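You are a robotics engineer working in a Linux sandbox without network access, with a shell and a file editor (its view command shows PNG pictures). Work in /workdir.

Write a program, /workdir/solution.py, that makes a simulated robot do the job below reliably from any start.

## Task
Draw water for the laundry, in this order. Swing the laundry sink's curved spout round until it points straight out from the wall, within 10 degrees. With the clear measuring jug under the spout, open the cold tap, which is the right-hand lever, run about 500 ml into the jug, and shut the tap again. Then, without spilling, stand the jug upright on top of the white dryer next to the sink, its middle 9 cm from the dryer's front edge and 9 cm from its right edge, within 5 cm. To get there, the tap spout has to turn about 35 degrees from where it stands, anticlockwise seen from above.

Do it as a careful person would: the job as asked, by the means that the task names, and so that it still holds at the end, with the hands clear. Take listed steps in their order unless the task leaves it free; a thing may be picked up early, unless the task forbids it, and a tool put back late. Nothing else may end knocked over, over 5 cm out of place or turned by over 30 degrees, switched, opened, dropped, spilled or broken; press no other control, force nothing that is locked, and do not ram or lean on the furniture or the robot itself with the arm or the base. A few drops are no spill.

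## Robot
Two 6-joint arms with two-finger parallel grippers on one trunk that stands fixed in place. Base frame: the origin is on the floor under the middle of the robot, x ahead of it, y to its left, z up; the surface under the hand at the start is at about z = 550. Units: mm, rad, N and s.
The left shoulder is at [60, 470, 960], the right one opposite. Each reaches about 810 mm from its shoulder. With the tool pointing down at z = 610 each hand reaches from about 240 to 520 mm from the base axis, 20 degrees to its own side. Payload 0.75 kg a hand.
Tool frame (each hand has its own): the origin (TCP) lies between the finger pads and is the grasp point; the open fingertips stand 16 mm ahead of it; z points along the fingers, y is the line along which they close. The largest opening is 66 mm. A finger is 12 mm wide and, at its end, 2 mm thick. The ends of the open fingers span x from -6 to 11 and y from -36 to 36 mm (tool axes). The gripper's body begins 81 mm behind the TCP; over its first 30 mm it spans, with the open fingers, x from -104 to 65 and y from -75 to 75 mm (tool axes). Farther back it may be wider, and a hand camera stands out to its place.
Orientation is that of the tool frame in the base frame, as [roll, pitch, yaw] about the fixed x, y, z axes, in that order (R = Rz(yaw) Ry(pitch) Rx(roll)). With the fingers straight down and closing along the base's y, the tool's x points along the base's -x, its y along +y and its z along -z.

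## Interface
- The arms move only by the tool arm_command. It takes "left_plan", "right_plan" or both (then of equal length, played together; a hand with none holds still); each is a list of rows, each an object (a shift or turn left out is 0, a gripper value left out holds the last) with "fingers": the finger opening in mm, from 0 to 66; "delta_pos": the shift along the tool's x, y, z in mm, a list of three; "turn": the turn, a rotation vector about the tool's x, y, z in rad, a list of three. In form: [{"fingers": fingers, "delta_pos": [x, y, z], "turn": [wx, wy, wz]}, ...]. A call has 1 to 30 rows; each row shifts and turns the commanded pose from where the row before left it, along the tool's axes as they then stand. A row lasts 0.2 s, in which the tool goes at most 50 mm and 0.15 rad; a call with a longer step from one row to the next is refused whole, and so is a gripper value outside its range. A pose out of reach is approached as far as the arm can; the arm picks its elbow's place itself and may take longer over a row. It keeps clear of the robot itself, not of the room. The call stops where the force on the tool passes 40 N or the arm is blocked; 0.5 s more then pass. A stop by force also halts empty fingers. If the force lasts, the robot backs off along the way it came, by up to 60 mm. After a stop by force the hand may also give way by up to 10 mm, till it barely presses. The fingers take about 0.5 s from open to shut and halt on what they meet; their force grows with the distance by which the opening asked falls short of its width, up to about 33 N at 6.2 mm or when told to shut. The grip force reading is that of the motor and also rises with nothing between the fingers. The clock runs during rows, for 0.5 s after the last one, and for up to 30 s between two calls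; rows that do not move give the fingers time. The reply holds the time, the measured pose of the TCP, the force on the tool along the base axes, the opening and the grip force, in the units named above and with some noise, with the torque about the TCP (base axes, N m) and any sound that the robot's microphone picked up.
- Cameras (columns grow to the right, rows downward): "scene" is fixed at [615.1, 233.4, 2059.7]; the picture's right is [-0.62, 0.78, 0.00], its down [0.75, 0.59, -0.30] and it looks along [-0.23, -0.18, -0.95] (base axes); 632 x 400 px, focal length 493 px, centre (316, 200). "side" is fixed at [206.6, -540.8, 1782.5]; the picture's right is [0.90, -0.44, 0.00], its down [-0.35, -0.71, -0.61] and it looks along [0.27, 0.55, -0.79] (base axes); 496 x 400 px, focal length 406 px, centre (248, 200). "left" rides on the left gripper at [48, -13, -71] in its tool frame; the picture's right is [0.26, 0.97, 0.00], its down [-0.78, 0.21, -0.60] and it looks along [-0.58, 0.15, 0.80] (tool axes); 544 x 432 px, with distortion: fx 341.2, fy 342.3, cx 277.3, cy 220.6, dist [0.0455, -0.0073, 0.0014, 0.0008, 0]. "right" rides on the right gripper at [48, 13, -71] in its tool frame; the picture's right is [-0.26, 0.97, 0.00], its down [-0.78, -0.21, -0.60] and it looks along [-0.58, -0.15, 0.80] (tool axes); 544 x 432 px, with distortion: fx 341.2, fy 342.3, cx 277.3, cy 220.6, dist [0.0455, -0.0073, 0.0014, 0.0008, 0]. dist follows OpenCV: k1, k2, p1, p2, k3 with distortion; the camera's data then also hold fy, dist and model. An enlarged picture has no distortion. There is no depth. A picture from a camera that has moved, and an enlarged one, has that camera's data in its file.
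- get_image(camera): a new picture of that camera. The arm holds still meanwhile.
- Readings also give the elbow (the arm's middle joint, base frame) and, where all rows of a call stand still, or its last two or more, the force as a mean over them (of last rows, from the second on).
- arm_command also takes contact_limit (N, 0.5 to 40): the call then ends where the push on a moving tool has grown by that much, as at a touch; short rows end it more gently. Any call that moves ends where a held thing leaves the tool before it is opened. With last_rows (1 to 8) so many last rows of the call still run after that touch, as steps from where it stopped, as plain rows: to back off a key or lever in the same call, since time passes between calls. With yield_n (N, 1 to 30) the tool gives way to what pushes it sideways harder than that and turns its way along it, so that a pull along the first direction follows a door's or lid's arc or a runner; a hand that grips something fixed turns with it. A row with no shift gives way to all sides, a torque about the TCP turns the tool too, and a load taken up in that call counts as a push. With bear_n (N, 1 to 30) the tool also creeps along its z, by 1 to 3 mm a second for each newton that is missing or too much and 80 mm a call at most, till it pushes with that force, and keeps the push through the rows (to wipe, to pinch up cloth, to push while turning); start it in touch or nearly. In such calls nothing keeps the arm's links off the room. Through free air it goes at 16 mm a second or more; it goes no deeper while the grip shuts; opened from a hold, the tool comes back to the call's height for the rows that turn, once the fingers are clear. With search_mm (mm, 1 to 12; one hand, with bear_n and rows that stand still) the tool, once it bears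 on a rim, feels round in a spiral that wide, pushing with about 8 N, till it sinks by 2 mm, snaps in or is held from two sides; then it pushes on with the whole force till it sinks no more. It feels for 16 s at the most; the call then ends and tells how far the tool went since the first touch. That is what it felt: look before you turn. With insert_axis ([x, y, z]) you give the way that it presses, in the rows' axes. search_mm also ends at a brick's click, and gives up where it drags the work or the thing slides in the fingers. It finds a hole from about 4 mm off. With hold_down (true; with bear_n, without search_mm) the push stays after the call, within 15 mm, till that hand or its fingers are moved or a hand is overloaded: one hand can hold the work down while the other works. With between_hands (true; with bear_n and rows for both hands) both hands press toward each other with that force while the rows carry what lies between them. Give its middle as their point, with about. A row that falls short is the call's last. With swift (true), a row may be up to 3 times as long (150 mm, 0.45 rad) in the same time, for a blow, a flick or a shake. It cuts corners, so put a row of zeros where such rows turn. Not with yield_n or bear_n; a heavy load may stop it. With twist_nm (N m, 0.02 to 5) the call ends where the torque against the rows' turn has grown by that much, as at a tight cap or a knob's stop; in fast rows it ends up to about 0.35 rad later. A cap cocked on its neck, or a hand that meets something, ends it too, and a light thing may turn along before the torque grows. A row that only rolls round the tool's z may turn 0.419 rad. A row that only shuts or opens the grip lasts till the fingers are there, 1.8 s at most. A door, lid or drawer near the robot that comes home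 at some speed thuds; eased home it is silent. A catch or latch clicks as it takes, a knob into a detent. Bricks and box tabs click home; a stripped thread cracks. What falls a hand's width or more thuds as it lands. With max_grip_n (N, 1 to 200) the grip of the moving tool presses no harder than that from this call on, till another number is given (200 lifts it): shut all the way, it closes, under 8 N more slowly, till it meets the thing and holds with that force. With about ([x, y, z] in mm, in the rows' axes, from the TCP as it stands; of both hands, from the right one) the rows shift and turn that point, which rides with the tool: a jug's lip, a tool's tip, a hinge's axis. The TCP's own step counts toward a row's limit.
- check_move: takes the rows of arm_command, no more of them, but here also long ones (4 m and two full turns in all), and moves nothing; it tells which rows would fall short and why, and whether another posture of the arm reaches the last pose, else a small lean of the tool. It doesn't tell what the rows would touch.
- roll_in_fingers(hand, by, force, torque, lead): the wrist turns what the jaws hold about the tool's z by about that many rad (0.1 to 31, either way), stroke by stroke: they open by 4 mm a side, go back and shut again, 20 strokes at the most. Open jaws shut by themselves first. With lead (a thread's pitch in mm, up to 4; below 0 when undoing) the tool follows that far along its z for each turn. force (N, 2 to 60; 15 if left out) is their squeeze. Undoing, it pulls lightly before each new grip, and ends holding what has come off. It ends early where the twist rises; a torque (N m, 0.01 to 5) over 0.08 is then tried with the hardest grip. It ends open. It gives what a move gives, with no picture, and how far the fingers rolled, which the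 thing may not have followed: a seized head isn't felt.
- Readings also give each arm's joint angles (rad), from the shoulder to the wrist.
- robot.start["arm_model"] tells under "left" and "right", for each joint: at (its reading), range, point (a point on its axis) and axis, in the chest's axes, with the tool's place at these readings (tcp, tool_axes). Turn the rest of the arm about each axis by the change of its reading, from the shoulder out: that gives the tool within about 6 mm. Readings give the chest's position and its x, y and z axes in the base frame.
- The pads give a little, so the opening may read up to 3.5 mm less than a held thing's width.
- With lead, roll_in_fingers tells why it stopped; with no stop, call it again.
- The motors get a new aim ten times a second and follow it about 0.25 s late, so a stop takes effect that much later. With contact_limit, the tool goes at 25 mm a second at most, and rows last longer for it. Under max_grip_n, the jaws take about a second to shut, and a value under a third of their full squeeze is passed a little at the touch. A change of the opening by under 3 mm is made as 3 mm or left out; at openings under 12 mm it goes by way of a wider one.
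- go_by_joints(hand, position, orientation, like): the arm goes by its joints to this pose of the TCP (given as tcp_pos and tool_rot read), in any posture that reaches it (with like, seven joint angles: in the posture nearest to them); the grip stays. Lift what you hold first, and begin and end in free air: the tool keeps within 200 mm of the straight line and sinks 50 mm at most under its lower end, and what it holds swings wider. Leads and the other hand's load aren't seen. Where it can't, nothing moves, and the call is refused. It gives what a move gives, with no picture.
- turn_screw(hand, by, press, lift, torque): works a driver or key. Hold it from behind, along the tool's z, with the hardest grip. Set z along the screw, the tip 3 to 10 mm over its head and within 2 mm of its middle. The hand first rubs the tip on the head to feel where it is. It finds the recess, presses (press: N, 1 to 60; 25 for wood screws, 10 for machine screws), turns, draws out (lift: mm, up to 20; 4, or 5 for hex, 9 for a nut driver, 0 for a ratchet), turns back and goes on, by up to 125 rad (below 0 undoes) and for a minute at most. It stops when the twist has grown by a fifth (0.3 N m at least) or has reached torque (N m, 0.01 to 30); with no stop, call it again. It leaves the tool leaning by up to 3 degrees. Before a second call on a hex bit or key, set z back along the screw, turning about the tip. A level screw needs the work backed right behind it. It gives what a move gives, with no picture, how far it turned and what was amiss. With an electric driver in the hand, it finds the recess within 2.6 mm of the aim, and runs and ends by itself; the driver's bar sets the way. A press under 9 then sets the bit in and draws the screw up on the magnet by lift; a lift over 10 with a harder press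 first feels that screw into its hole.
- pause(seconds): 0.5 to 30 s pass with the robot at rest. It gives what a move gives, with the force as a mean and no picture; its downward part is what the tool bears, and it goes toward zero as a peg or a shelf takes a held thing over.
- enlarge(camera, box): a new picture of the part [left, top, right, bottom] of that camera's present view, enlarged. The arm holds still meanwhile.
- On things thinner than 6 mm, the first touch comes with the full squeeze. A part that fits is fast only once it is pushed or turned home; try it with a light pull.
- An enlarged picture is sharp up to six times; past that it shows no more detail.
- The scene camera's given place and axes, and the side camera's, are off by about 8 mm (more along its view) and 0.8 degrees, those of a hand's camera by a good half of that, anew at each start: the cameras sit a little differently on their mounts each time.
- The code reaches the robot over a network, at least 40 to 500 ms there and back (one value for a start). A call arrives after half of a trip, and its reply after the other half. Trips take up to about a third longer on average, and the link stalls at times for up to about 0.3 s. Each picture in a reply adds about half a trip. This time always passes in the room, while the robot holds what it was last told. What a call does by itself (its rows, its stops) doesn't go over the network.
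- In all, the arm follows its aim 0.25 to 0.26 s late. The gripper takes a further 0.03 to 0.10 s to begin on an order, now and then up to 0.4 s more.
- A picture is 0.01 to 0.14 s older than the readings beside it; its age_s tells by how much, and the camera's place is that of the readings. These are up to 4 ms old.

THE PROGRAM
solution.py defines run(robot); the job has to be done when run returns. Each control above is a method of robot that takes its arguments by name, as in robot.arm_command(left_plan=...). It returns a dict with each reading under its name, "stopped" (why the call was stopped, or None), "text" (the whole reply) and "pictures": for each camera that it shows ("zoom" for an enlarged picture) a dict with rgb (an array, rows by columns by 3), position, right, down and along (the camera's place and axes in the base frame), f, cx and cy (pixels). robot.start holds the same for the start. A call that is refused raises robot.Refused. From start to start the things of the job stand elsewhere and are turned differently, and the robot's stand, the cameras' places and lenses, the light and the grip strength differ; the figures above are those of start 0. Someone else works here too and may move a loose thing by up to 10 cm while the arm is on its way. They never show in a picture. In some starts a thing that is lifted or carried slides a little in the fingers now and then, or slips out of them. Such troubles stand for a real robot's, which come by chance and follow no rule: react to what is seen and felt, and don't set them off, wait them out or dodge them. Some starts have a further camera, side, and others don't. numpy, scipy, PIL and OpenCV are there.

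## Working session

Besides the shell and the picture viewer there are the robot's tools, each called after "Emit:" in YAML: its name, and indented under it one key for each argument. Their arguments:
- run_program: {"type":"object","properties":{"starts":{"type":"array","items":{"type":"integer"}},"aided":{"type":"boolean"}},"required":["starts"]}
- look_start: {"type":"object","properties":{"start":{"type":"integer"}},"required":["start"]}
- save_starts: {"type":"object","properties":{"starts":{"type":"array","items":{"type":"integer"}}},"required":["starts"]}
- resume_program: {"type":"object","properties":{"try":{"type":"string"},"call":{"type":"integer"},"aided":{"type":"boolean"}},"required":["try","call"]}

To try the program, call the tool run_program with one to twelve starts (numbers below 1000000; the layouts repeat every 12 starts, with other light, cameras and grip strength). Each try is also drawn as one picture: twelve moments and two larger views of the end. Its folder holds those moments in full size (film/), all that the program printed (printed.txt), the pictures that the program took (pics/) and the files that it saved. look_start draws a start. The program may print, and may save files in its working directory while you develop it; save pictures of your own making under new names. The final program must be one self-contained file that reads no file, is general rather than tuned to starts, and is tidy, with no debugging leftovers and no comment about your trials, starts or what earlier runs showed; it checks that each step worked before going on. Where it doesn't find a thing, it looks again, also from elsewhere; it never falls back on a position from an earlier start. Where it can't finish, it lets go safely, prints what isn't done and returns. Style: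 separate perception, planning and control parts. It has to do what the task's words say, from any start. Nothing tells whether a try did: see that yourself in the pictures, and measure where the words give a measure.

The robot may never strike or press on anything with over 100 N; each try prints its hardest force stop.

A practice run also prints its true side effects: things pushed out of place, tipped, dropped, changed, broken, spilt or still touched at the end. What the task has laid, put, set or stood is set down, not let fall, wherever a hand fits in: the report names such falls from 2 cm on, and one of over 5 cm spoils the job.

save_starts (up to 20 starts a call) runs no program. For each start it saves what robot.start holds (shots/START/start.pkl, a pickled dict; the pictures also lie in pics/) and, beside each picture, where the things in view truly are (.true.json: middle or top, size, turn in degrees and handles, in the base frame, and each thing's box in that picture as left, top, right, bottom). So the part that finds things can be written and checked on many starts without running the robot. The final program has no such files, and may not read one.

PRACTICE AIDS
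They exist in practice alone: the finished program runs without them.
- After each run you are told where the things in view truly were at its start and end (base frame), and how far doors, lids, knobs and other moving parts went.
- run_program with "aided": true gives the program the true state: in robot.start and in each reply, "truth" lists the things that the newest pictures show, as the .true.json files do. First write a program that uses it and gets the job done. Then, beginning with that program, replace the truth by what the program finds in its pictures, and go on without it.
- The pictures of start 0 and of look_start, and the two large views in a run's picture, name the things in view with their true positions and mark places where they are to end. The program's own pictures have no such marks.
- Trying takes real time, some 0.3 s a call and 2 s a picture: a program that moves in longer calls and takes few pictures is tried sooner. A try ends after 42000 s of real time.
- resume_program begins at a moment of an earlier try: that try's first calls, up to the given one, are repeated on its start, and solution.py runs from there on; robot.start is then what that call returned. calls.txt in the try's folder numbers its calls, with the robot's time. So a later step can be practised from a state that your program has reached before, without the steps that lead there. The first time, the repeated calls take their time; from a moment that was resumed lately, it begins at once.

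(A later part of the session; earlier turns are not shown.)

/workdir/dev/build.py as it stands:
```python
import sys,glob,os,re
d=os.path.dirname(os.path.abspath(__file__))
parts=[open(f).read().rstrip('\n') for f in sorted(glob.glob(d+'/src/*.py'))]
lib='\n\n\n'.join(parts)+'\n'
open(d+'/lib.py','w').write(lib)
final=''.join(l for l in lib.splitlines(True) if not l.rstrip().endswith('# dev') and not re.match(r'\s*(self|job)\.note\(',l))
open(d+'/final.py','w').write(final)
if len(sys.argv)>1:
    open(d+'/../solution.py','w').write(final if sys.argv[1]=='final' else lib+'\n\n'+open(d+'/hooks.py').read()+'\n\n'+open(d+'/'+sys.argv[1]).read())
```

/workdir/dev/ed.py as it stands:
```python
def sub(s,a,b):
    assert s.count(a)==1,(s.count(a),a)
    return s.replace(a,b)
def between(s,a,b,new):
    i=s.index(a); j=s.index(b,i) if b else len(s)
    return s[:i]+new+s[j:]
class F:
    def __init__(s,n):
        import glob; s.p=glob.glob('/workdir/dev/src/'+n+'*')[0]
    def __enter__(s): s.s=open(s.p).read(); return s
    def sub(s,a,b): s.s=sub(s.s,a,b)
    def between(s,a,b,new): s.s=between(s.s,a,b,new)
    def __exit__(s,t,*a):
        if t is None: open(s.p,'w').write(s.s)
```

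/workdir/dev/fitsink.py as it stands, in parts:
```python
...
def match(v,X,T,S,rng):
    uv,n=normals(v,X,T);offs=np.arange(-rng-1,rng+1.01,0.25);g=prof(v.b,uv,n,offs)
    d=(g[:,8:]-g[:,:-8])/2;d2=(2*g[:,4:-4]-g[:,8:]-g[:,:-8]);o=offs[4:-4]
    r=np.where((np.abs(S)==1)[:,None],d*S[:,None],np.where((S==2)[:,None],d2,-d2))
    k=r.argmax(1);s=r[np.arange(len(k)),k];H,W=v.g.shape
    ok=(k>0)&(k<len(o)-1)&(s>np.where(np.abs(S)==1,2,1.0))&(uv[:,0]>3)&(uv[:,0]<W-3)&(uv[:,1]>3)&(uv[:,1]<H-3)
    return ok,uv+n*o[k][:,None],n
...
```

Emit:
run_program:
  starts: [205,301,302,303,304,305,306,307,308,309,310,311]
  aided: false

```text
start 205: the program ran to its end; ended at 338 s after 331 calls; force stops 4, the hardest at 40 N; side effects: none; picture: runs/047_start205/film.png
truly, at the start (base frame, mm): tap spout middle [733.0, -175.0, 1130.0], turned to -35.0 degrees (shut 0.0, open 60.0); measuring jug middle [596.0, -230.0, 622.0], turned 1.0 degrees; tumble dryer top top [535.0, 460.0, 850.0], turned -90.0 degrees; tumble dryer program dial middle [236.0, 465.0, 776.0], turned to 0.0 degrees (shut 0.0, open 315.0); lint roller middle [614.0, 320.0, 1446.0], turned -96.0 degrees; hand towel middle [552.0, 598.0, 861.0], its own corners [[401.0, 700.0, 853.0], [399.0, 693.0, 859.0], [397.0, 685.0, 864.0], [415.0, 699.0, 870.0]], 26% lying open
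truly, at the end (base frame, mm): tap spout middle [719.0, -222.0, 1130.0], turned to 1.5 degrees (shut 0.0, open 60.0); measuring jug middle [328.0, 239.0, 922.0], turned -110.0 degrees; tumble dryer top top [535.0, 460.0, 850.0], turned -90.0 degrees; tumble dryer program dial middle [236.0, 465.0, 776.0], turned to 0.0 degrees (shut 0.0, open 315.0); lint roller middle [614.0, 320.0, 1446.0], turned -96.0 degrees; hand towel middle [552.0, 598.0, 861.0], its own corners [[401.0, 700.0, 853.0], [399.0, 693.0, 859.0], [397.0, 685.0, 864.0], [415.0, 699.0, 870.0]], 26% lying open
truly, parts that move: tap spout turns from 0 (shut) to 60 (open) degrees: -35 at the start, -35 to 1.5 on the way, 1.5 at the end; tumble dryer program dial turns from 0 (shut) to 315 (open) degrees: 0 at the start, 0 to 0 on the way, 0 at the end; hot tap turns from 0 (shut) to 85 (open) degrees: 0 at the start, 0 to 0 on the way, 0 at the end; cold tap turns from 0 (shut) to 85 (open) degrees: 0 at the start, 0 to 28.1 on the way, -0 at the end; tumble dryer power button slides from 0 (shut) to 2 (open) mm: -0 at the start, -0 to -0 on the way, -0 at the end; tumble dryer start button slides from 0 (shut) to 2 (open) mm: -0 at the start, -0 to -0 on the way, -0 at the end
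Done: the jug stands on the dryer with about 501 ml in it.

start 301: the program ran to its end; ended at 226 s after 201 calls; force stops 3, the hardest at 40 N; side effects: none; picture: runs/047_start301/film.png
truly, at the start (base frame, mm): tap spout middle [733.0, -175.0, 1130.0], turned to -35.0 degrees (shut 0.0, open 60.0); measuring jug middle [596.0, -230.0, 622.0], turned 1.0 degrees; tumble dryer top top [535.0, 460.0, 850.0], turned -90.0 degrees; tumble dryer program dial middle [236.0, 465.0, 776.0], turned to 0.0 degrees (shut 0.0, open 315.0); hand towel middle [552.0, 598.0, 861.0], its own corners [[401.0, 700.0, 853.0], [399.0, 693.0, 859.0], [397.0, 685.0, 864.0], [415.0, 699.0, 870.0]], 26% lying open
truly, at the end (base frame, mm): tap spout middle [719.0, -222.0, 1130.0], turned to 1.2 degrees (shut 0.0, open 60.0); measuring jug middle [331.0, 234.0, 922.0], turned -111.0 degrees; tumble dryer top top [535.0, 460.0, 850.0], turned -90.0 degrees; tumble dryer program dial middle [236.0, 465.0, 776.0], turned to 0.0 degrees (shut 0.0, open 315.0); hand towel middle [552.0, 598.0, 861.0], its own corners [[401.0, 700.0, 853.0], [399.0, 693.0, 859.0], [397.0, 685.0, 864.0], [415.0, 699.0, 870.0]], 26% lying open
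truly, parts that move: tap spout turns from 0 (shut) to 60 (open) degrees: -35 at the start, -35 to 1.2 on the way, 1.2 at the end; tumble dryer program dial turns from 0 (shut) to 315 (open) degrees: 0 at the start, 0 to 0 on the way, 0 at the end; hot tap turns from 0 (shut) to 85 (open) degrees: 0 at the start, 0 to 0 on the way, 0 at the end; cold tap turns from 0 (shut) to 85 (open) degrees: 0 at the start, 0 to 28.5 on the way, -0 at the end; tumble dryer power button slides from 0 (shut) to 2 (open) mm: -0 at the start, -0 to -0 on the way, -0 at the end; tumble dryer start button slides from 0 (shut) to 2 (open) mm: -0 at the start, -0 to -0 on the way, -0 at the end
Done: the jug stands on the dryer with about 492 ml in it.

start 302: the program ran to its end; ended at 207 s after 145 calls; force stops 0; side effects: none; picture: runs/047_start302/film.png
truly, at the start (base frame, mm): tap spout middle [733.0, -225.0, 1130.0], turned to -35.0 degrees (shut 0.0, open 60.0); measuring jug middle [595.0, -309.0, 622.0], turned 180.0 degrees; tumble dryer top top [535.0, 410.0, 850.0], turned -90.0 degrees; hand towel middle [552.0, 548.0, 861.0], its own corners [[401.0, 650.0, 853.0], [399.0, 643.0, 859.0], [397.0, 635.0, 864.0], [415.0, 649.0, 870.0]], 26% lying open; tumble dryer program dial middle [236.0, 415.0, 776.0], turned to 0.0 degrees (shut 0.0, open 315.0); tumble dryer water tank middle [318.0, 598.0, 768.0], slid to 0.0 (shut 0.0, open 200.0)
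truly, at the end (base frame, mm): tap spout middle [719.0, -273.0, 1130.0], turned to 2.1 degrees (shut 0.0, open 60.0); measuring jug middle [331.0, 180.0, 922.0], turned -112.0 degrees; tumble dryer top top [535.0, 410.0, 850.0], turned -90.0 degrees; hand towel middle [552.0, 548.0, 861.0], its own corners [[401.0, 650.0, 853.0], [399.0, 643.0, 859.0], [397.0, 635.0, 864.0], [415.0, 649.0, 870.0]], 26% lying open; tumble dryer program dial middle [236.0, 415.0, 776.0], turned to 0.0 degrees (shut 0.0, open 315.0)
truly, parts that move: tap spout turns from 0 (shut) to 60 (open) degrees: -35 at the start, -35 to 2.1 on the way, 2.1 at the end; tumble dryer program dial turns from 0 (shut) to 315 (open) degrees: 0 at the start, 0 to 0 on the way, 0 at the end; tumble dryer water tank slides from 0 (shut) to 200 (open) mm: 0 at the start, 0 to 0 on the way, 0 at the end; tumble dryer start button slides from 0 (shut) to 2 (open) mm: -0 at the start, -0 to -0 on the way, -0 at the end; hot tap turns from 0 (shut) to 85 (open) degrees: 0 at the start, 0 to 0 on the way, 0 at the end; cold tap turns from 0 (shut) to 85 (open) degrees: 0 at the start, 0 to 29.6 on the way, -0 at the end
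Done: the jug stands on the dryer with about 514 ml in it.

start 303: the program ran to its end; ended at 225 s after 191 calls; force stops 1, the hardest at 40 N; side effects: none; picture: runs/047_start303/film.png
truly, at the start (base frame, mm): tap spout middle [733.0, -175.0, 1130.0], turned to -35.0 degrees (shut 0.0, open 60.0); measuring jug middle [573.0, -189.0, 622.0], turned 89.0 degrees; tumble dryer top top [535.0, 460.0, 850.0], turned -90.0 degrees; tumble dryer program dial middle [236.0, 465.0, 776.0], turned to 0.0 degrees (shut 0.0, open 315.0); lint roller middle [614.0, 320.0, 1446.0], turned -96.0 degrees; hand towel middle [552.0, 599.0, 861.0], its own corners [[401.0, 700.0, 853.0], [399.0, 693.0, 859.0], [396.0, 685.0, 864.0], [415.0, 699.0, 870.0]], 26% lying open
truly, at the end (base frame, mm): tap spout middle [719.0, -220.0, 1130.0], turned to 0.2 degrees (shut 0.0, open 60.0); measuring jug middle [327.0, 232.0, 922.0], turned -111.0 degrees; tumble dryer top top [535.0, 460.0, 850.0], turned -90.0 degrees; tumble dryer program dial middle [236.0, 465.0, 776.0], turned to 0.0 degrees (shut 0.0, open 315.0); lint roller middle [614.0, 320.0, 1446.0], turned -96.0 degrees; hand towel middle [552.0, 599.0, 861.0], its own corners [[401.0, 700.0, 853.0], [399.0, 693.0, 859.0], [396.0, 685.0, 864.0], [415.0, 699.0, 870.0]], 26% lying open
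truly, parts that move: tap spout turns from 0 (shut) to 60 (open) degrees: -35 at the start, -35.2 to 0.2 on the way, 0.2 at the end; tumble dryer program dial turns from 0 (shut) to 315 (open) degrees: 0 at the start, 0 to 0 on the way, 0 at the end; hot tap turns from 0 (shut) to 85 (open) degrees: 0 at the start, 0 to 0 on the way, 0 at the end; cold tap turns from 0 (shut) to 85 (open) degrees: 0 at the start, 0 to 27.9 on the way, -0 at the end; tumble dryer power button slides from 0 (shut) to 2 (open) mm: -0 at the start, -0 to -0 on the way, -0 at the end; tumble dryer start button slides from 0 (shut) to 2 (open) mm: -0 at the start, -0 to -0 on the way, -0 at the end
Done: the jug stands on the dryer with about 497 ml in it.

start 304: the program ran to its end; ended at 174 s after 156 calls; force stops 1, the hardest at 40 N; side effects: none; picture: runs/047_start304/film.png
truly, at the start (base frame, mm): tap spout middle [733.0, -225.0, 1130.0], turned to -35.0 degrees (shut 0.0, open 60.0); measuring jug middle [571.0, -308.0, 622.0], turned 177.0 degrees; tumble dryer top top [535.0, 410.0, 850.0], turned -90.0 degrees; hand towel middle [552.0, 549.0, 861.0], its own corners [[401.0, 650.0, 853.0], [399.0, 643.0, 859.0], [396.0, 635.0, 864.0], [415.0, 649.0, 870.0]], 26% lying open; tumble dryer program dial middle [236.0, 415.0, 776.0], turned to 0.0 degrees (shut 0.0, open 315.0); tumble dryer water tank middle [318.0, 598.0, 768.0], slid to 0.0 (shut 0.0, open 200.0)
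truly, at the end (base frame, mm): tap spout middle [719.0, -271.0, 1130.0], turned to 0.4 degrees (shut 0.0, open 60.0); measuring jug middle [326.0, 181.0, 922.0], turned -112.0 degrees; tumble dryer top top [535.0, 410.0, 850.0], turned -90.0 degrees; tumble dryer program dial middle [236.0, 415.0, 776.0], turned to 0.0 degrees (shut 0.0, open 315.0); hand towel middle [552.0, 549.0, 861.0], its own corners [[401.0, 650.0, 853.0], [399.0, 643.0, 859.0], [396.0, 635.0, 864.0], [415.0, 649.0, 870.0]], 26% lying open
truly, parts that move: tap spout turns from 0 (shut) to 60 (open) degrees: -35 at the start, -35.1 to 0.4 on the way, 0.4 at the end; tumble dryer program dial turns from 0 (shut) to 315 (open) degrees: 0 at the start, 0 to 0 on the way, 0 at the end; tumble dryer water tank slides from 0 (shut) to 200 (open) mm: 0 at the start, 0 to 0 on the way, 0 at the end; tumble dryer start button slides from 0 (shut) to 2 (open) mm: -0 at the start, -0 to -0 on the way, -0 at the end; hot tap turns from 0 (shut) to 85 (open) degrees: 0 at the start, 0 to 0 on the way, 0 at the end; cold tap turns from 0 (shut) to 85 (open) degrees: 0 at the start, 0 to 29.8 on the way, -0 at the end
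Done: the jug stands on the dryer with about 505 ml in it.

start 305: the program ran to its end; ended at 172 s after 168 calls; force stops 0; side effects: none; picture: runs/047_start305/film.png
truly, at the start (base frame, mm): tap spout middle [733.0, -225.0, 1130.0], turned to -35.0 degrees (shut 0.0, open 60.0); measuring jug middle [595.0, -304.0, 622.0], turned 180.0 degrees; tumble dryer top top [535.0, 410.0, 850.0], turned -90.0 degrees; hand towel middle [552.0, 549.0, 861.0], its own corners [[401.0, 650.0, 853.0], [399.0, 643.0, 859.0], [396.0, 635.0, 864.0], [415.0, 649.0, 870.0]], 26% lying open; tumble dryer program dial middle [236.0, 415.0, 776.0], turned to 0.0 degrees (shut 0.0, open 315.0); tumble dryer water tank middle [318.0, 598.0, 768.0], slid to 0.0 (shut 0.0, open 200.0)
truly, at the end (base frame, mm): tap spout middle [719.0, -268.0, 1130.0], turned to -1.7 degrees (shut 0.0, open 60.0); measuring jug middle [325.0, 181.0, 922.0], turned -111.0 degrees; tumble dryer top top [535.0, 410.0, 850.0], turned -90.0 degrees; tumble dryer program dial middle [236.0, 415.0, 776.0], turned to 0.0 degrees (shut 0.0, open 315.0); hand towel middle [552.0, 549.0, 861.0], its own corners [[401.0, 650.0, 853.0], [399.0, 643.0, 859.0], [396.0, 635.0, 864.0], [415.0, 649.0, 870.0]], 26% lying open
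truly, parts that move: tap spout turns from 0 (shut) to 60 (open) degrees: -35 at the start, -35 to -1.7 on the way, -1.7 at the end; tumble dryer program dial turns from 0 (shut) to 315 (open) degrees: 0 at the start, 0 to 0 on the way, 0 at the end; tumble dryer water tank slides from 0 (shut) to 200 (open) mm: 0 at the start, 0 to 0 on the way, 0 at the end; tumble dryer start button slides from 0 (shut) to 2 (open) mm: -0 at the start, -0 to -0 on the way, -0 at the end; hot tap turns from 0 (shut) to 85 (open) degrees: 0 at the start, 0 to 0 on the way, 0 at the end; cold tap turns from 0 (shut) to 85 (open) degrees: 0 at the start, 0 to 29.2 on the way, 1 at the end
Done: the jug stands on the dryer with about 501 ml in it.

start 306: the program ran to its end; ended at 175 s after 154 calls; force stops 2, the hardest at 40 N; side effects: none; picture: runs/047_start306/film.png
truly, at the start (base frame, mm): tap spout middle [733.0, -225.0, 1130.0], turned to -35.0 degrees (shut 0.0, open 60.0); measuring jug middle [593.0, -265.0, 622.0], turned 91.0 degrees; tumble dryer top top [535.0, 410.0, 850.0], turned -90.0 degrees; hand towel middle [552.0, 548.0, 861.0], its own corners [[401.0, 650.0, 853.0], [399.0, 643.0, 859.0], [397.0, 635.0, 864.0], [415.0, 649.0, 870.0]], 26% lying open; tumble dryer program dial middle [236.0, 415.0, 776.0], turned to 0.0 degrees (shut 0.0, open 315.0); tumble dryer water tank middle [318.0, 598.0, 768.0], slid to 0.0 (shut 0.0, open 200.0)
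truly, at the end (base frame, mm): tap spout middle [719.0, -270.0, 1130.0], turned to -0.3 degrees (shut 0.0, open 60.0); measuring jug middle [330.0, 181.0, 922.0], turned -113.0 degrees; tumble dryer top top [535.0, 410.0, 850.0], turned -90.0 degrees; tumble dryer program dial middle [236.0, 415.0, 776.0], turned to 0.0 degrees (shut 0.0, open 315.0); hand towel middle [552.0, 548.0, 861.0], its own corners [[401.0, 650.0, 853.0], [399.0, 643.0, 859.0], [397.0, 635.0, 864.0], [415.0, 649.0, 870.0]], 26% lying open
truly, parts that move: tap spout turns from 0 (shut) to 60 (open) degrees: -35 at the start, -35.5 to -0.3 on the way, -0.3 at the end; tumble dryer program dial turns from 0 (shut) to 315 (open) degrees: 0 at the start, 0 to 0 on the way, 0 at the end; tumble dryer water tank slides from 0 (shut) to 200 (open) mm: 0 at the start, 0 to 0 on the way, 0 at the end; tumble dryer start button slides from 0 (shut) to 2 (open) mm: -0 at the start, -0 to -0 on the way, -0 at the end; hot tap turns from 0 (shut) to 85 (open) degrees: 0 at the start, 0 to 0 on the way, 0 at the end; cold tap turns from 0 (shut) to 85 (open) degrees: 0 at the start, 0 to 30 on the way, -0 at the end
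Done: the jug stands on the dryer with about 488 ml in it.

start 307: the program ran to its end; ended at 272 s after 205 calls; force stops 0; side effects: none; picture: runs/047_start307/film.png
truly, at the start (base frame, mm): tap spout middle [733.0, -225.0, 1130.0], turned to -35.0 degrees (shut 0.0, open 60.0); measuring jug middle [576.0, -316.0, 622.0], turned 179.0 degrees; tumble dryer top top [535.0, 410.0, 850.0], turned -90.0 degrees; hand towel middle [552.0, 549.0, 861.0], its own corners [[401.0, 650.0, 853.0], [399.0, 643.0, 859.0], [396.0, 635.0, 864.0], [415.0, 649.0, 870.0]], 26% lying open; tumble dryer program dial middle [236.0, 415.0, 776.0], turned to 0.0 degrees (shut 0.0, open 315.0); tumble dryer water tank middle [318.0, 598.0, 768.0], slid to 0.0 (shut 0.0, open 200.0)
truly, at the end (base frame, mm): tap spout middle [719.0, -276.0, 1130.0], turned to 4.8 degrees (shut 0.0, open 60.0); measuring jug middle [330.0, 172.0, 922.0], turned -113.0 degrees; tumble dryer top top [535.0, 410.0, 850.0], turned -90.0 degrees; tumble dryer program dial middle [236.0, 415.0, 776.0], turned to 0.0 degrees (shut 0.0, open 315.0); hand towel middle [552.0, 549.0, 861.0], its own corners [[401.0, 650.0, 853.0], [399.0, 643.0, 859.0], [396.0, 635.0, 864.0], [415.0, 649.0, 870.0]], 26% lying open
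truly, parts that move: tap spout turns from 0 (shut) to 60 (open) degrees: -35 at the start, -35.7 to 4.8 on the way, 4.8 at the end; tumble dryer program dial turns from 0 (shut) to 315 (open) degrees: 0 at the start, 0 to 0 on the way, 0 at the end; tumble dryer water tank slides from 0 (shut) to 200 (open) mm: 0 at the start, 0 to 0 on the way, 0 at the end; tumble dryer start button slides from 0 (shut) to 2 (open) mm: -0 at the start, -0 to -0 on the way, -0 at the end; hot tap turns from 0 (shut) to 85 (open) degrees: 0 at the start, 0 to 0 on the way, 0 at the end; cold tap turns from 0 (shut) to 85 (open) degrees: 0 at the start, 0 to 26.7 on the way, 0.2 at the end
Done: the jug stands on the dryer with about 501 ml in it.

start 308: the program ran to its end; ended at 208 s after 141 calls; force stops 1, the hardest at 40 N; side effects: none; picture: runs/047_start308/film.png
truly, at the start (base frame, mm): tap spout middle [733.0, -225.0, 1130.0], turned to -35.0 degrees (shut 0.0, open 60.0); measuring jug middle [615.0, -270.0, 622.0], turned 180.0 degrees; tumble dryer top top [535.0, 410.0, 850.0], turned -90.0 degrees; hand towel middle [552.0, 548.0, 861.0], its own corners [[401.0, 650.0, 853.0], [399.0, 643.0, 859.0], [397.0, 635.0, 864.0], [415.0, 649.0, 870.0]], 26% lying open; tumble dryer program dial middle [236.0, 415.0, 776.0], turned to 0.0 degrees (shut 0.0, open 315.0); tumble dryer water tank middle [318.0, 598.0, 768.0], slid to 0.0 (shut 0.0, open 200.0)
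truly, at the end (base frame, mm): tap spout middle [719.0, -274.0, 1130.0], turned to 2.8 degrees (shut 0.0, open 60.0); measuring jug middle [333.0, 183.0, 922.0], turned -112.0 degrees; tumble dryer top top [535.0, 410.0, 850.0], turned -90.0 degrees; hand towel middle [552.0, 548.0, 861.0], its own corners [[401.0, 650.0, 853.0], [399.0, 643.0, 859.0], [397.0, 635.0, 864.0], [415.0, 649.0, 870.0]], 26% lying open; tumble dryer program dial middle [236.0, 415.0, 776.0], turned to 0.0 degrees (shut 0.0, open 315.0)
truly, parts that move: tap spout turns from 0 (shut) to 60 (open) degrees: -35 at the start, -35 to 2.8 on the way, 2.8 at the end; tumble dryer program dial turns from 0 (shut) to 315 (open) degrees: 0 at the start, 0 to 0 on the way, 0 at the end; tumble dryer water tank slides from 0 (shut) to 200 (open) mm: 0 at the start, 0 to 0 on the way, 0 at the end; tumble dryer start button slides from 0 (shut) to 2 (open) mm: -0 at the start, -0 to -0 on the way, -0 at the end; hot tap turns from 0 (shut) to 85 (open) degrees: 0 at the start, 0 to 0 on the way, 0 at the end; cold tap turns from 0 (shut) to 85 (open) degrees: 0 at the start, 0 to 29.8 on the way, -0 at the end
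Done: the jug stands on the dryer with about 527 ml in it.

start 309: the program ran to its end; ended at 180 s after 159 calls; force stops 1, the hardest at 40 N; side effects: none; picture: runs/047_start309/film.png
truly, at the start (base frame, mm): tap spout middle [733.0, -275.0, 1130.0], turned to -35.0 degrees (shut 0.0, open 60.0); measuring jug middle [533.0, -298.0, 622.0], turned -3.0 degrees; tumble dryer top top [535.0, 360.0, 850.0], turned -90.0 degrees; hand towel middle [552.0, 498.0, 861.0], its own corners [[401.0, 600.0, 853.0], [399.0, 593.0, 859.0], [396.0, 585.0, 864.0], [415.0, 599.0, 870.0]], 26% lying open; tumble dryer water tank middle [318.0, 548.0, 768.0], slid to 0.0 (shut 0.0, open 200.0); tumble dryer program dial middle [236.0, 365.0, 776.0], turned to 0.0 degrees (shut 0.0, open 315.0)
truly, at the end (base frame, mm): tap spout middle [719.0, -322.0, 1130.0], turned to 1.2 degrees (shut 0.0, open 60.0); measuring jug middle [332.0, 139.0, 922.0], turned -114.0 degrees; tumble dryer top top [535.0, 360.0, 850.0], turned -90.0 degrees; hand towel middle [552.0, 498.0, 861.0], its own corners [[401.0, 600.0, 853.0], [399.0, 593.0, 859.0], [396.0, 585.0, 864.0], [415.0, 599.0, 870.0]], 26% lying open; tumble dryer program dial middle [236.0, 365.0, 776.0], turned to 0.0 degrees (shut 0.0, open 315.0); tumble dryer water tank middle [318.0, 548.0, 768.0], slid to 0.0 (shut 0.0, open 200.0)
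truly, parts that move: tap spout turns from 0 (shut) to 60 (open) degrees: -35 at the start, -35 to 1.2 on the way, 1.2 at the end; tumble dryer water tank slides from 0 (shut) to 200 (open) mm: 0 at the start, 0 to 0 on the way, 0 at the end; tumble dryer program dial turns from 0 (shut) to 315 (open) degrees: 0 at the start, 0 to 0 on the way, 0 at the end; tumble dryer start button slides from 0 (shut) to 2 (open) mm: -0 at the start, -0 to -0 on the way, -0 at the end; hot tap turns from 0 (shut) to 85 (open) degrees: 0 at the start, 0 to 0 on the way, 0 at the end; cold tap turns from 0 (shut) to 85 (open) degrees: 0 at the start, 0 to 30.3 on the way, -0 at the end
Done: the jug stands on the dryer with about 497 ml in it.

start 310: the program ran to its end; ended at 212 s after 215 calls; force stops 0; side effects: none; picture: runs/047_start310/film.png
truly, at the start (base frame, mm): tap spout middle [733.0, -275.0, 1130.0], turned to -35.0 degrees (shut 0.0, open 60.0); measuring jug middle [593.0, -353.0, 622.0], turned -90.0 degrees; tumble dryer top top [535.0, 360.0, 850.0], turned -90.0 degrees; hand towel middle [552.0, 498.0, 861.0], its own corners [[401.0, 600.0, 853.0], [399.0, 593.0, 859.0], [396.0, 585.0, 864.0], [415.0, 599.0, 870.0]], 26% lying open; tumble dryer water tank middle [318.0, 548.0, 768.0], slid to 0.0 (shut 0.0, open 200.0); tumble dryer program dial middle [236.0, 365.0, 776.0], turned to 0.0 degrees (shut 0.0, open 315.0)
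truly, at the end (base frame, mm): tap spout middle [719.0, -319.0, 1130.0], turned to -0.7 degrees (shut 0.0, open 60.0); measuring jug middle [335.0, 139.0, 922.0], turned -115.0 degrees; tumble dryer top top [535.0, 360.0, 850.0], turned -90.0 degrees; hand towel middle [552.0, 498.0, 861.0], its own corners [[401.0, 600.0, 853.0], [399.0, 593.0, 859.0], [396.0, 585.0, 864.0], [415.0, 599.0, 870.0]], 26% lying open; tumble dryer program dial middle [236.0, 365.0, 776.0], turned to 0.0 degrees (shut 0.0, open 315.0); tumble dryer water tank middle [318.0, 548.0, 768.0], slid to 0.0 (shut 0.0, open 200.0)
truly, parts that move: tap spout turns from 0 (shut) to 60 (open) degrees: -35 at the start, -35.7 to -0.7 on the way, -0.7 at the end; tumble dryer water tank slides from 0 (shut) to 200 (open) mm: 0 at the start, 0 to 0 on the way, 0 at the end; tumble dryer program dial turns from 0 (shut) to 315 (open) degrees: 0 at the start, 0 to 0 on the way, 0 at the end; tumble dryer start button slides from 0 (shut) to 2 (open) mm: -0 at the start, -0 to -0 on the way, -0 at the end; hot tap turns from 0 (shut) to 85 (open) degrees: 0 at the start, 0 to 0 on the way, 0 at the end; cold tap turns from 0 (shut) to 85 (open) degrees: 0 at the start, 0 to 32.4 on the way, -0 at the end
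Done: the jug stands on the dryer with about 514 ml in it.

start 311: the program ran to its end; ended at 154 s after 164 calls; force stops 0; side effects: none; picture: runs/047_start311/film.png
truly, at the start (base frame, mm): tap spout middle [733.0, -225.0, 1130.0], turned to -35.0 degrees (shut 0.0, open 60.0); measuring jug middle [595.0, -305.0, 622.0], turned 180.0 degrees; tumble dryer top top [535.0, 410.0, 850.0], turned -90.0 degrees; hand towel middle [552.0, 549.0, 861.0], its own corners [[401.0, 650.0, 853.0], [399.0, 643.0, 859.0], [396.0, 635.0, 864.0], [415.0, 649.0, 870.0]], 26% lying open; tumble dryer program dial middle [236.0, 415.0, 776.0], turned to 0.0 degrees (shut 0.0, open 315.0); tumble dryer water tank middle [318.0, 598.0, 768.0], slid to 0.0 (shut 0.0, open 200.0)
truly, at the end (base frame, mm): tap spout middle [719.0, -274.0, 1130.0], turned to 3.1 degrees (shut 0.0, open 60.0); measuring jug middle [327.0, 184.0, 922.0], turned -112.0 degrees; tumble dryer top top [535.0, 410.0, 850.0], turned -90.0 degrees; tumble dryer program dial middle [236.0, 415.0, 776.0], turned to 0.0 degrees (shut 0.0, open 315.0); hand towel middle [552.0, 549.0, 861.0], its own corners [[401.0, 650.0, 853.0], [399.0, 643.0, 859.0], [396.0, 635.0, 864.0], [415.0, 649.0, 870.0]], 26% lying open
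truly, parts that move: tap spout turns from 0 (shut) to 60 (open) degrees: -35 at the start, -35 to 3.1 on the way, 3.1 at the end; tumble dryer program dial turns from 0 (shut) to 315 (open) degrees: 0 at the start, 0 to 0 on the way, 0 at the end; tumble dryer water tank slides from 0 (shut) to 200 (open) mm: 0 at the start, 0 to 0 on the way, 0 at the end; tumble dryer start button slides from 0 (shut) to 2 (open) mm: -0 at the start, -0 to -0 on the way, -0 at the end; hot tap turns from 0 (shut) to 85 (open) degrees: 0 at the start, 0 to 0 on the way, 0 at the end; cold tap turns from 0 (shut) to 85 (open) degrees: 0 at the start, 0 to 28.5 on the way, -0 at the end
Done: the jug stands on the dryer with about 497 ml in it.
```

```bash
cd /workdir && python3 - <<'E'
import numpy as np,glob,json,re
end={205:(328,239,-220),301:(331,234,-220),302:(331,180,-270),303:(327,232,-220),304:(326,181,-270),305:(325,181,-270),306:(330,181,-270),307:(330,172,-270),308:(333,183,-270),309:(332,139,-320),310:(335,139,-320),311:(327,184,-270)}
for s,(x,y,y0) in end.items():
    d=f'runs/047_start{s}/'; L=sorted(int(re.search(r'(\d+)_left',f).group(1)) for f in glob.glob(d+'pics/*_left.png'))
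    print(s,'miss %.0f mm'%np.hypot(x-340,y-y0-470),'left looks',L)
E
ls runs/047_start305/film; ls runs/047_start305/pics | grep png | tr '\n' ' '; cut -c1-80 runs/047_start305/calls.txt | sed -n 55,125p | tr '\n' ';'
grep -h "lever\|water\|pressed\|closed" runs/041_start121/notes.txt | cut -c1-110 | head -40
```

```text
205 miss 16 mm left looks [0, 2, 25, 27, 207, 210]
301 miss 18 mm left looks [0, 2, 25, 27]
302 miss 22 mm left looks [0, 2, 26, 28]
303 miss 22 mm left looks [0, 2, 25, 27]
304 miss 24 mm left looks [0, 2, 25, 27]
305 miss 24 mm left looks [0, 2, 25, 27]
306 miss 21 mm left looks [0, 2, 25, 27]
307 miss 30 mm left looks [0, 2, 25, 27, 165, 167, 170]
308 miss 18 mm left looks [0, 2, 26, 28]
309 miss 14 mm left looks [0, 2, 25, 27]
310 miss 12 mm left looks [0, 2, 25, 27, 190, 192]
311 miss 21 mm left looks [0, 2, 25, 27]
00_0s.png
01_9s.png
02_26s.png
03_39s.png
04_56s.png
05_69s.png
06_86s.png
07_96s.png
08_116s.png
09_131s.png
10_156s.png
11_172s.png
000_left.png 000_right.png 000_scene.png 000_side.png 001_right.png 002_left.png 003_scene.png 004_right.png 006_right.png 009_right.png 011_right.png 021_right.png 025_left.png 027_left.png 028_right.png 029_zoom.png 030_zoom.png 031_right.png 033_zoom.png 034_zoom.png 038_zoom.png 041_right.png 042_zoom.png 044_zoom.png 045_right.png 046_zoom.png 047_zoom.png 049_zoom.png 061_right.png 062_zoom.png 063_zoom.png 064_right.png 065_zoom.png 066_zoom.png 070_zoom.png 077_zoom.png 079_zoom.png 081_zoom.png 083_zoom.png 086_zoom.png 088_zoom.png 090_zoom.png 092_zoom.png 094_zoom.png 097_zoom.png 099_zoom.png 101_zoom.png 103_zoom.png 105_zoom.png 108_zoom.png 110_zoom.png 112_zoom.png 114_zoom.png 116_zoom.png 119_zoom.png 121_zoom.png 128_zoom.png 134_zoom.png 140_right.png 141_zoom.png 142_zoom.png 143_right.png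 144_zoom.png 145_zoom.png 146_zoom.png 147_zoom.png 148_zoom.png 152_zoom.png 162_right.png 164_right.png 167_right.png 169_right.png 171_right.png 173_right.png 176_right.png 178_right.png 180_right.png 183_right.png 191_right.png 192_zoom.png 55 64.3 s enlarge;56 64.5 s enlarge;57 66.5 s go_by_joints;58 69.1 s go_by_joints;59 69.2 s enlarge;60 71.0 s arm_command;61 72.4 s arm_command;62 73.2 s arm_command;63 74.0 s arm_command;64 75.4 s arm_command;65 75.5 s enlarge;66 78.3 s arm_command;67 78.5 s enlarge;68 79.3 s arm_command;69 79.5 s enlarge;70 80.3 s arm_command;71 80.5 s enlarge;72 81.3 s arm_command;73 81.5 s enlarge;74 82.3 s arm_command;75 82.4 s enlarge;76 83.3 s arm_command;77 83.5 s enlarge;78 84.3 s arm_command;79 84.5 s enlarge;80 85.3 s arm_command;81 85.4 s enlarge;82 86.3 s arm_command;83 86.5 s enlarge;84 87.3 s arm_command;85 87.5 s enlarge;86 88.4 s arm_command;87 88.5 s enlarge;88 89.4 s arm_command;89 89.5 s enlarge;90 90.4 s arm_command;91 90.5 s enlarge;92 91.4 s arm_command;93 91.5 s enlarge;94 92.4 s arm_command;95 92.5 s enlarge;96 93.4 s arm_command;97 93.5 s enlarge;98 94.4 s arm_command;99 94.5 s enlarge;100 95.4 s arm_command;101 95.5 s enlarge;102 96.4 s arm_command;103 96.5 s enlarge;104 97.4 s arm_command;105 97.5 s enlarge;106 98.4 s arm_command;107 99.8 s arm_command;108 102.3 s arm_command;109 103.5 s arm_command;110 104.7 s arm_command;111 104.8 s enlarge;112 106.0 s go_by_joints;113 107.2 s arm_command;114 109.2 s arm_command;115 110.2 s arm_command;116 110.3 s enlarge;117 112.1 s arm_command;118 114.6 s go_by_joints;119 116.4 s arm_command;120 117.7 s go_by_joints;121 117.8 s get_image;122 118.0 s enlarge;123 118.2 s enlarge;124 119.4 s get_image;125 119.6 s enlarge; 96.7 #65 lever 0.00 0.95 true 0.0
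107.3 #73 water 22.06 true 27.3
108.8 #75 water 51.47 true 27.5
110.1 #77 water 84.56 true 27.6
111.5 #79 water 106.62 true 27.8
112.9 #81 water 133.01 true 27.9
114.3 #83 water 161.06 true 28.0
115.9 #85 water 237.18 true 28.1
117.3 #87 water 241.19 true 28.1
118.7 #89 water 265.22 true 28.2
120.1 #91 water 289.26 true 28.3
121.5 #93 water 333.33 true 28.3
122.8 #95 water 353.37 true 28.4
124.2 #97 water 386.05 true 28.5
125.6 #99 water 407.31 true 28.5
131.1 #102 closed true 2.3 | e=[-0.8  2.5 -0.1] F=[-28.  -5.  10.] w=9.6 q=[8, 57, 44, -87, -17, 88]
133.9 #105 lever 1.60 0.96 true 2.1
139.3 #108 pressed 1.80 true 0.0 | e=[-1.1  0.9 -6.6] F=[-25.  -7.   6.] w=5.2 q=[7, 50, 58, -72, -19, 69]
140.4 #110 lever -1.00 0.94 true -0.0
145.3 #113 pressed 2.40 true -0.0 | e=[-1.7  0.8 -8.4] F=[-32.  -8.   7.] w=5.5 q=[7, 50, 58, -71, -19, 68]
146.5 #115 lever -1.00 0.95 true -0.0
155.2 #126 water 496.60 true -0.0
155.2 #127 water 492.35 true -0.0
155.2 #128 water 500.89 true -0.0
```

View /workdir/runs/047_start305/film.png

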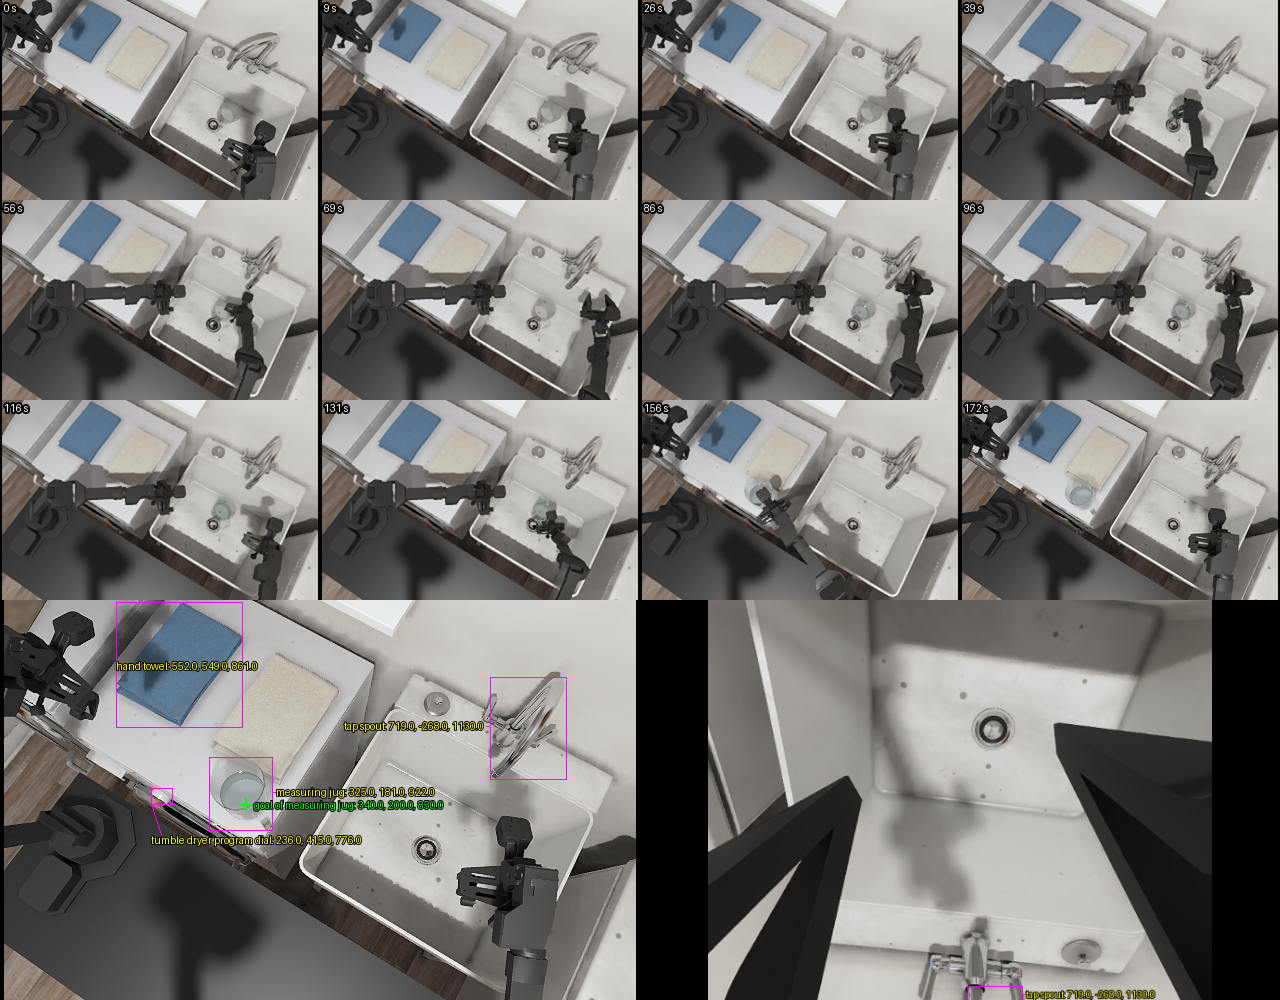

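```bash
cd /workdir && python3 - <<'E'
from PIL import Image
d='runs/047_start305/pics/'
names=['070_zoom','121_zoom','128_zoom','134_zoom','146_zoom','152_zoom']
s=Image.new('RGB',(400*3,320*2))
for k,n in enumerate(names): s.paste(Image.open(d+n+'.png').convert('RGB').resize((400,320)),((k%3)*400,(k//3)*320))
s.save('/tmp/m305.png')
import glob,re,numpy as np
from scipy.stats import theilslopes
pts=[]
for f in glob.glob('runs/0[2-4]*/notes.txt'):
    seg=[]
    for l in open(f).read().splitlines()+['']:
        m=re.match(r'\s*([\d.]+) #\d+ water ([\d.]+) true ([-\d.]+)',l)
        if m and float(m[3])>3: seg.append([float(x) for x in m.groups()])
        elif not m and len(seg)>5:
            a=np.array(seg); pts.append((a[:,2].mean(),theilslopes(a[:,1],a[:,0])[0])); seg=[]
        elif not m: seg=[]
pts=np.array(sorted(pts)); print(len(pts),pts[:4].round(1).tolist(),pts[-3:].round(1).tolist()); k=theilslopes(pts[:,1],pts[:,0]); print(k,'zero flow at',-k[1]/k[0])
E
grep -n -A24 "def press_lever_home" dev/src/60*
```

```text
65 [[13.5, 9.2], [15.0, 10.6], [17.4, 12.8], [25.2, 18.8]] [[31.0, 23.8], [31.5, 24.3], [31.6, 24.2]]
TheilslopesResult(slope=np.float64(0.8221981693831062), intercept=np.float64(-1.4869913708947244), low_slope=np.float64(0.7957704350649067), high_slope=np.float64(0.8516342513589313)) zero flow at 1.8085559251614625
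265:    def press_lever_home(self):
266-        """Push with the fingertips, which cannot draw the lever open, till it gives no more."""
267-        arm, beyond = self.arm, radians(1.8)
268-        angle = self.lever_angle() - self.lever_shut
269-        for _ in range(6):
270-            before, start = angle, max(angle, 0.0)
271-            clear = backed_off(press_pose(arm.shoulder, self.sink, start), 15)
272-            arm.go(clear)
273-            arm.grip(5)
274-            rows = int((start + beyond) / radians(0.8)) + 4
275-            angles = np.linspace(start + radians(3), -beyond, rows)
276-            at_stop = not arm.through([press_pose(arm.shoulder, self.sink, to) for to in angles])
277-            self.note("pressed", np.degrees(beyond))
278-            arm.line(clear, 12)
279-            angle = self.lever_angle() - self.lever_shut
280-            if angle < radians(1.5) and (at_stop or max(angle, before - angle) < radians(0.7)):
281-                return
282-            beyond += 0.0 if at_stop else np.clip(angle, 0, radians(3)) + radians(0.6)
283-        if angle > radians(1.5):
284-            raise Failure("the cold tap would not shut")
285-
286-    def run_water(self):
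287-        """Open the cold tap, watch the jug fill and shut the tap again."""
288-        arm = self.arm
289-        arm.go(self.before_lever())
```

View /tmp/m305.png

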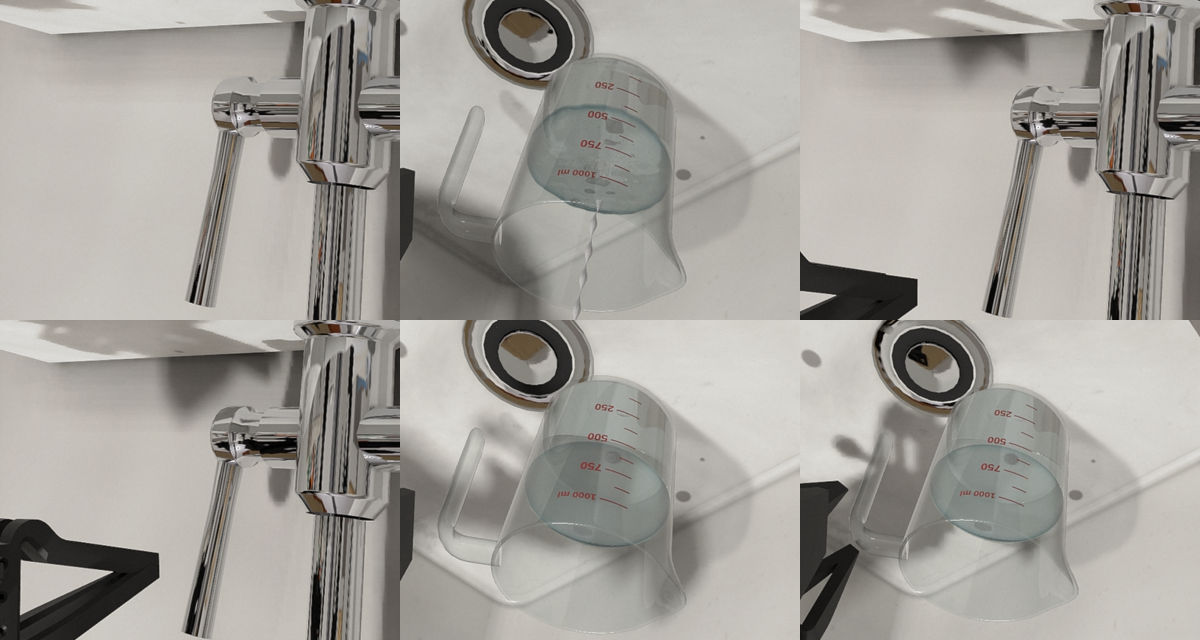

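```bash
cd /workdir/dev && python3 - <<'E'
from ed import *
with F('60') as f:
    f.sub('''        for _ in range(6):
            before, start = angle, max(angle, 0.0)''','''        for again in range(6):      # a first press that moves nothing may only have fallen short
            before, start = angle, max(angle, 0.0)''')
    f.sub('''            if angle < radians(1.5) and (at_stop or max(angle, before - angle) < radians(0.7)):
                return
            beyond += 0.0 if at_stop else np.clip(angle, 0, radians(3)) + radians(0.6)''',
'''            stayed = max(angle, before - angle) < radians(0.7)
            if again and angle < radians(1.5) and (at_stop or stayed):
                return
            beyond += 0.0 if at_stop else np.clip(angle, 0, radians(3)) + radians(1.2)''')
E
cd .. && python3 dev/build.py final && awk 'length>100' solution.py; diff dev/final_v3.py solution.py; python3 -c "import runpy;runpy.run_path('solution.py')" && cp solution.py dev/final_v4.py && md5sum solution.py
```

```text
1529c1529
<         for _ in range(6):
---
>         for again in range(6):      # a first press that moves nothing may only have fallen short
1539c1539,1540
<             if angle < radians(1.5) and (at_stop or max(angle, before - angle) < radians(0.7)):
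---
>             stayed = max(angle, before - angle) < radians(0.7)
>             if again and angle < radians(1.5) and (at_stop or stayed):
1541c1542
<             beyond += 0.0 if at_stop else np.clip(angle, 0, radians(3)) + radians(0.6)
---
>             beyond += 0.0 if at_stop else np.clip(angle, 0, radians(3)) + radians(1.2)
4751e20e41c6ab7f697e257f51d803d8  solution.py
```

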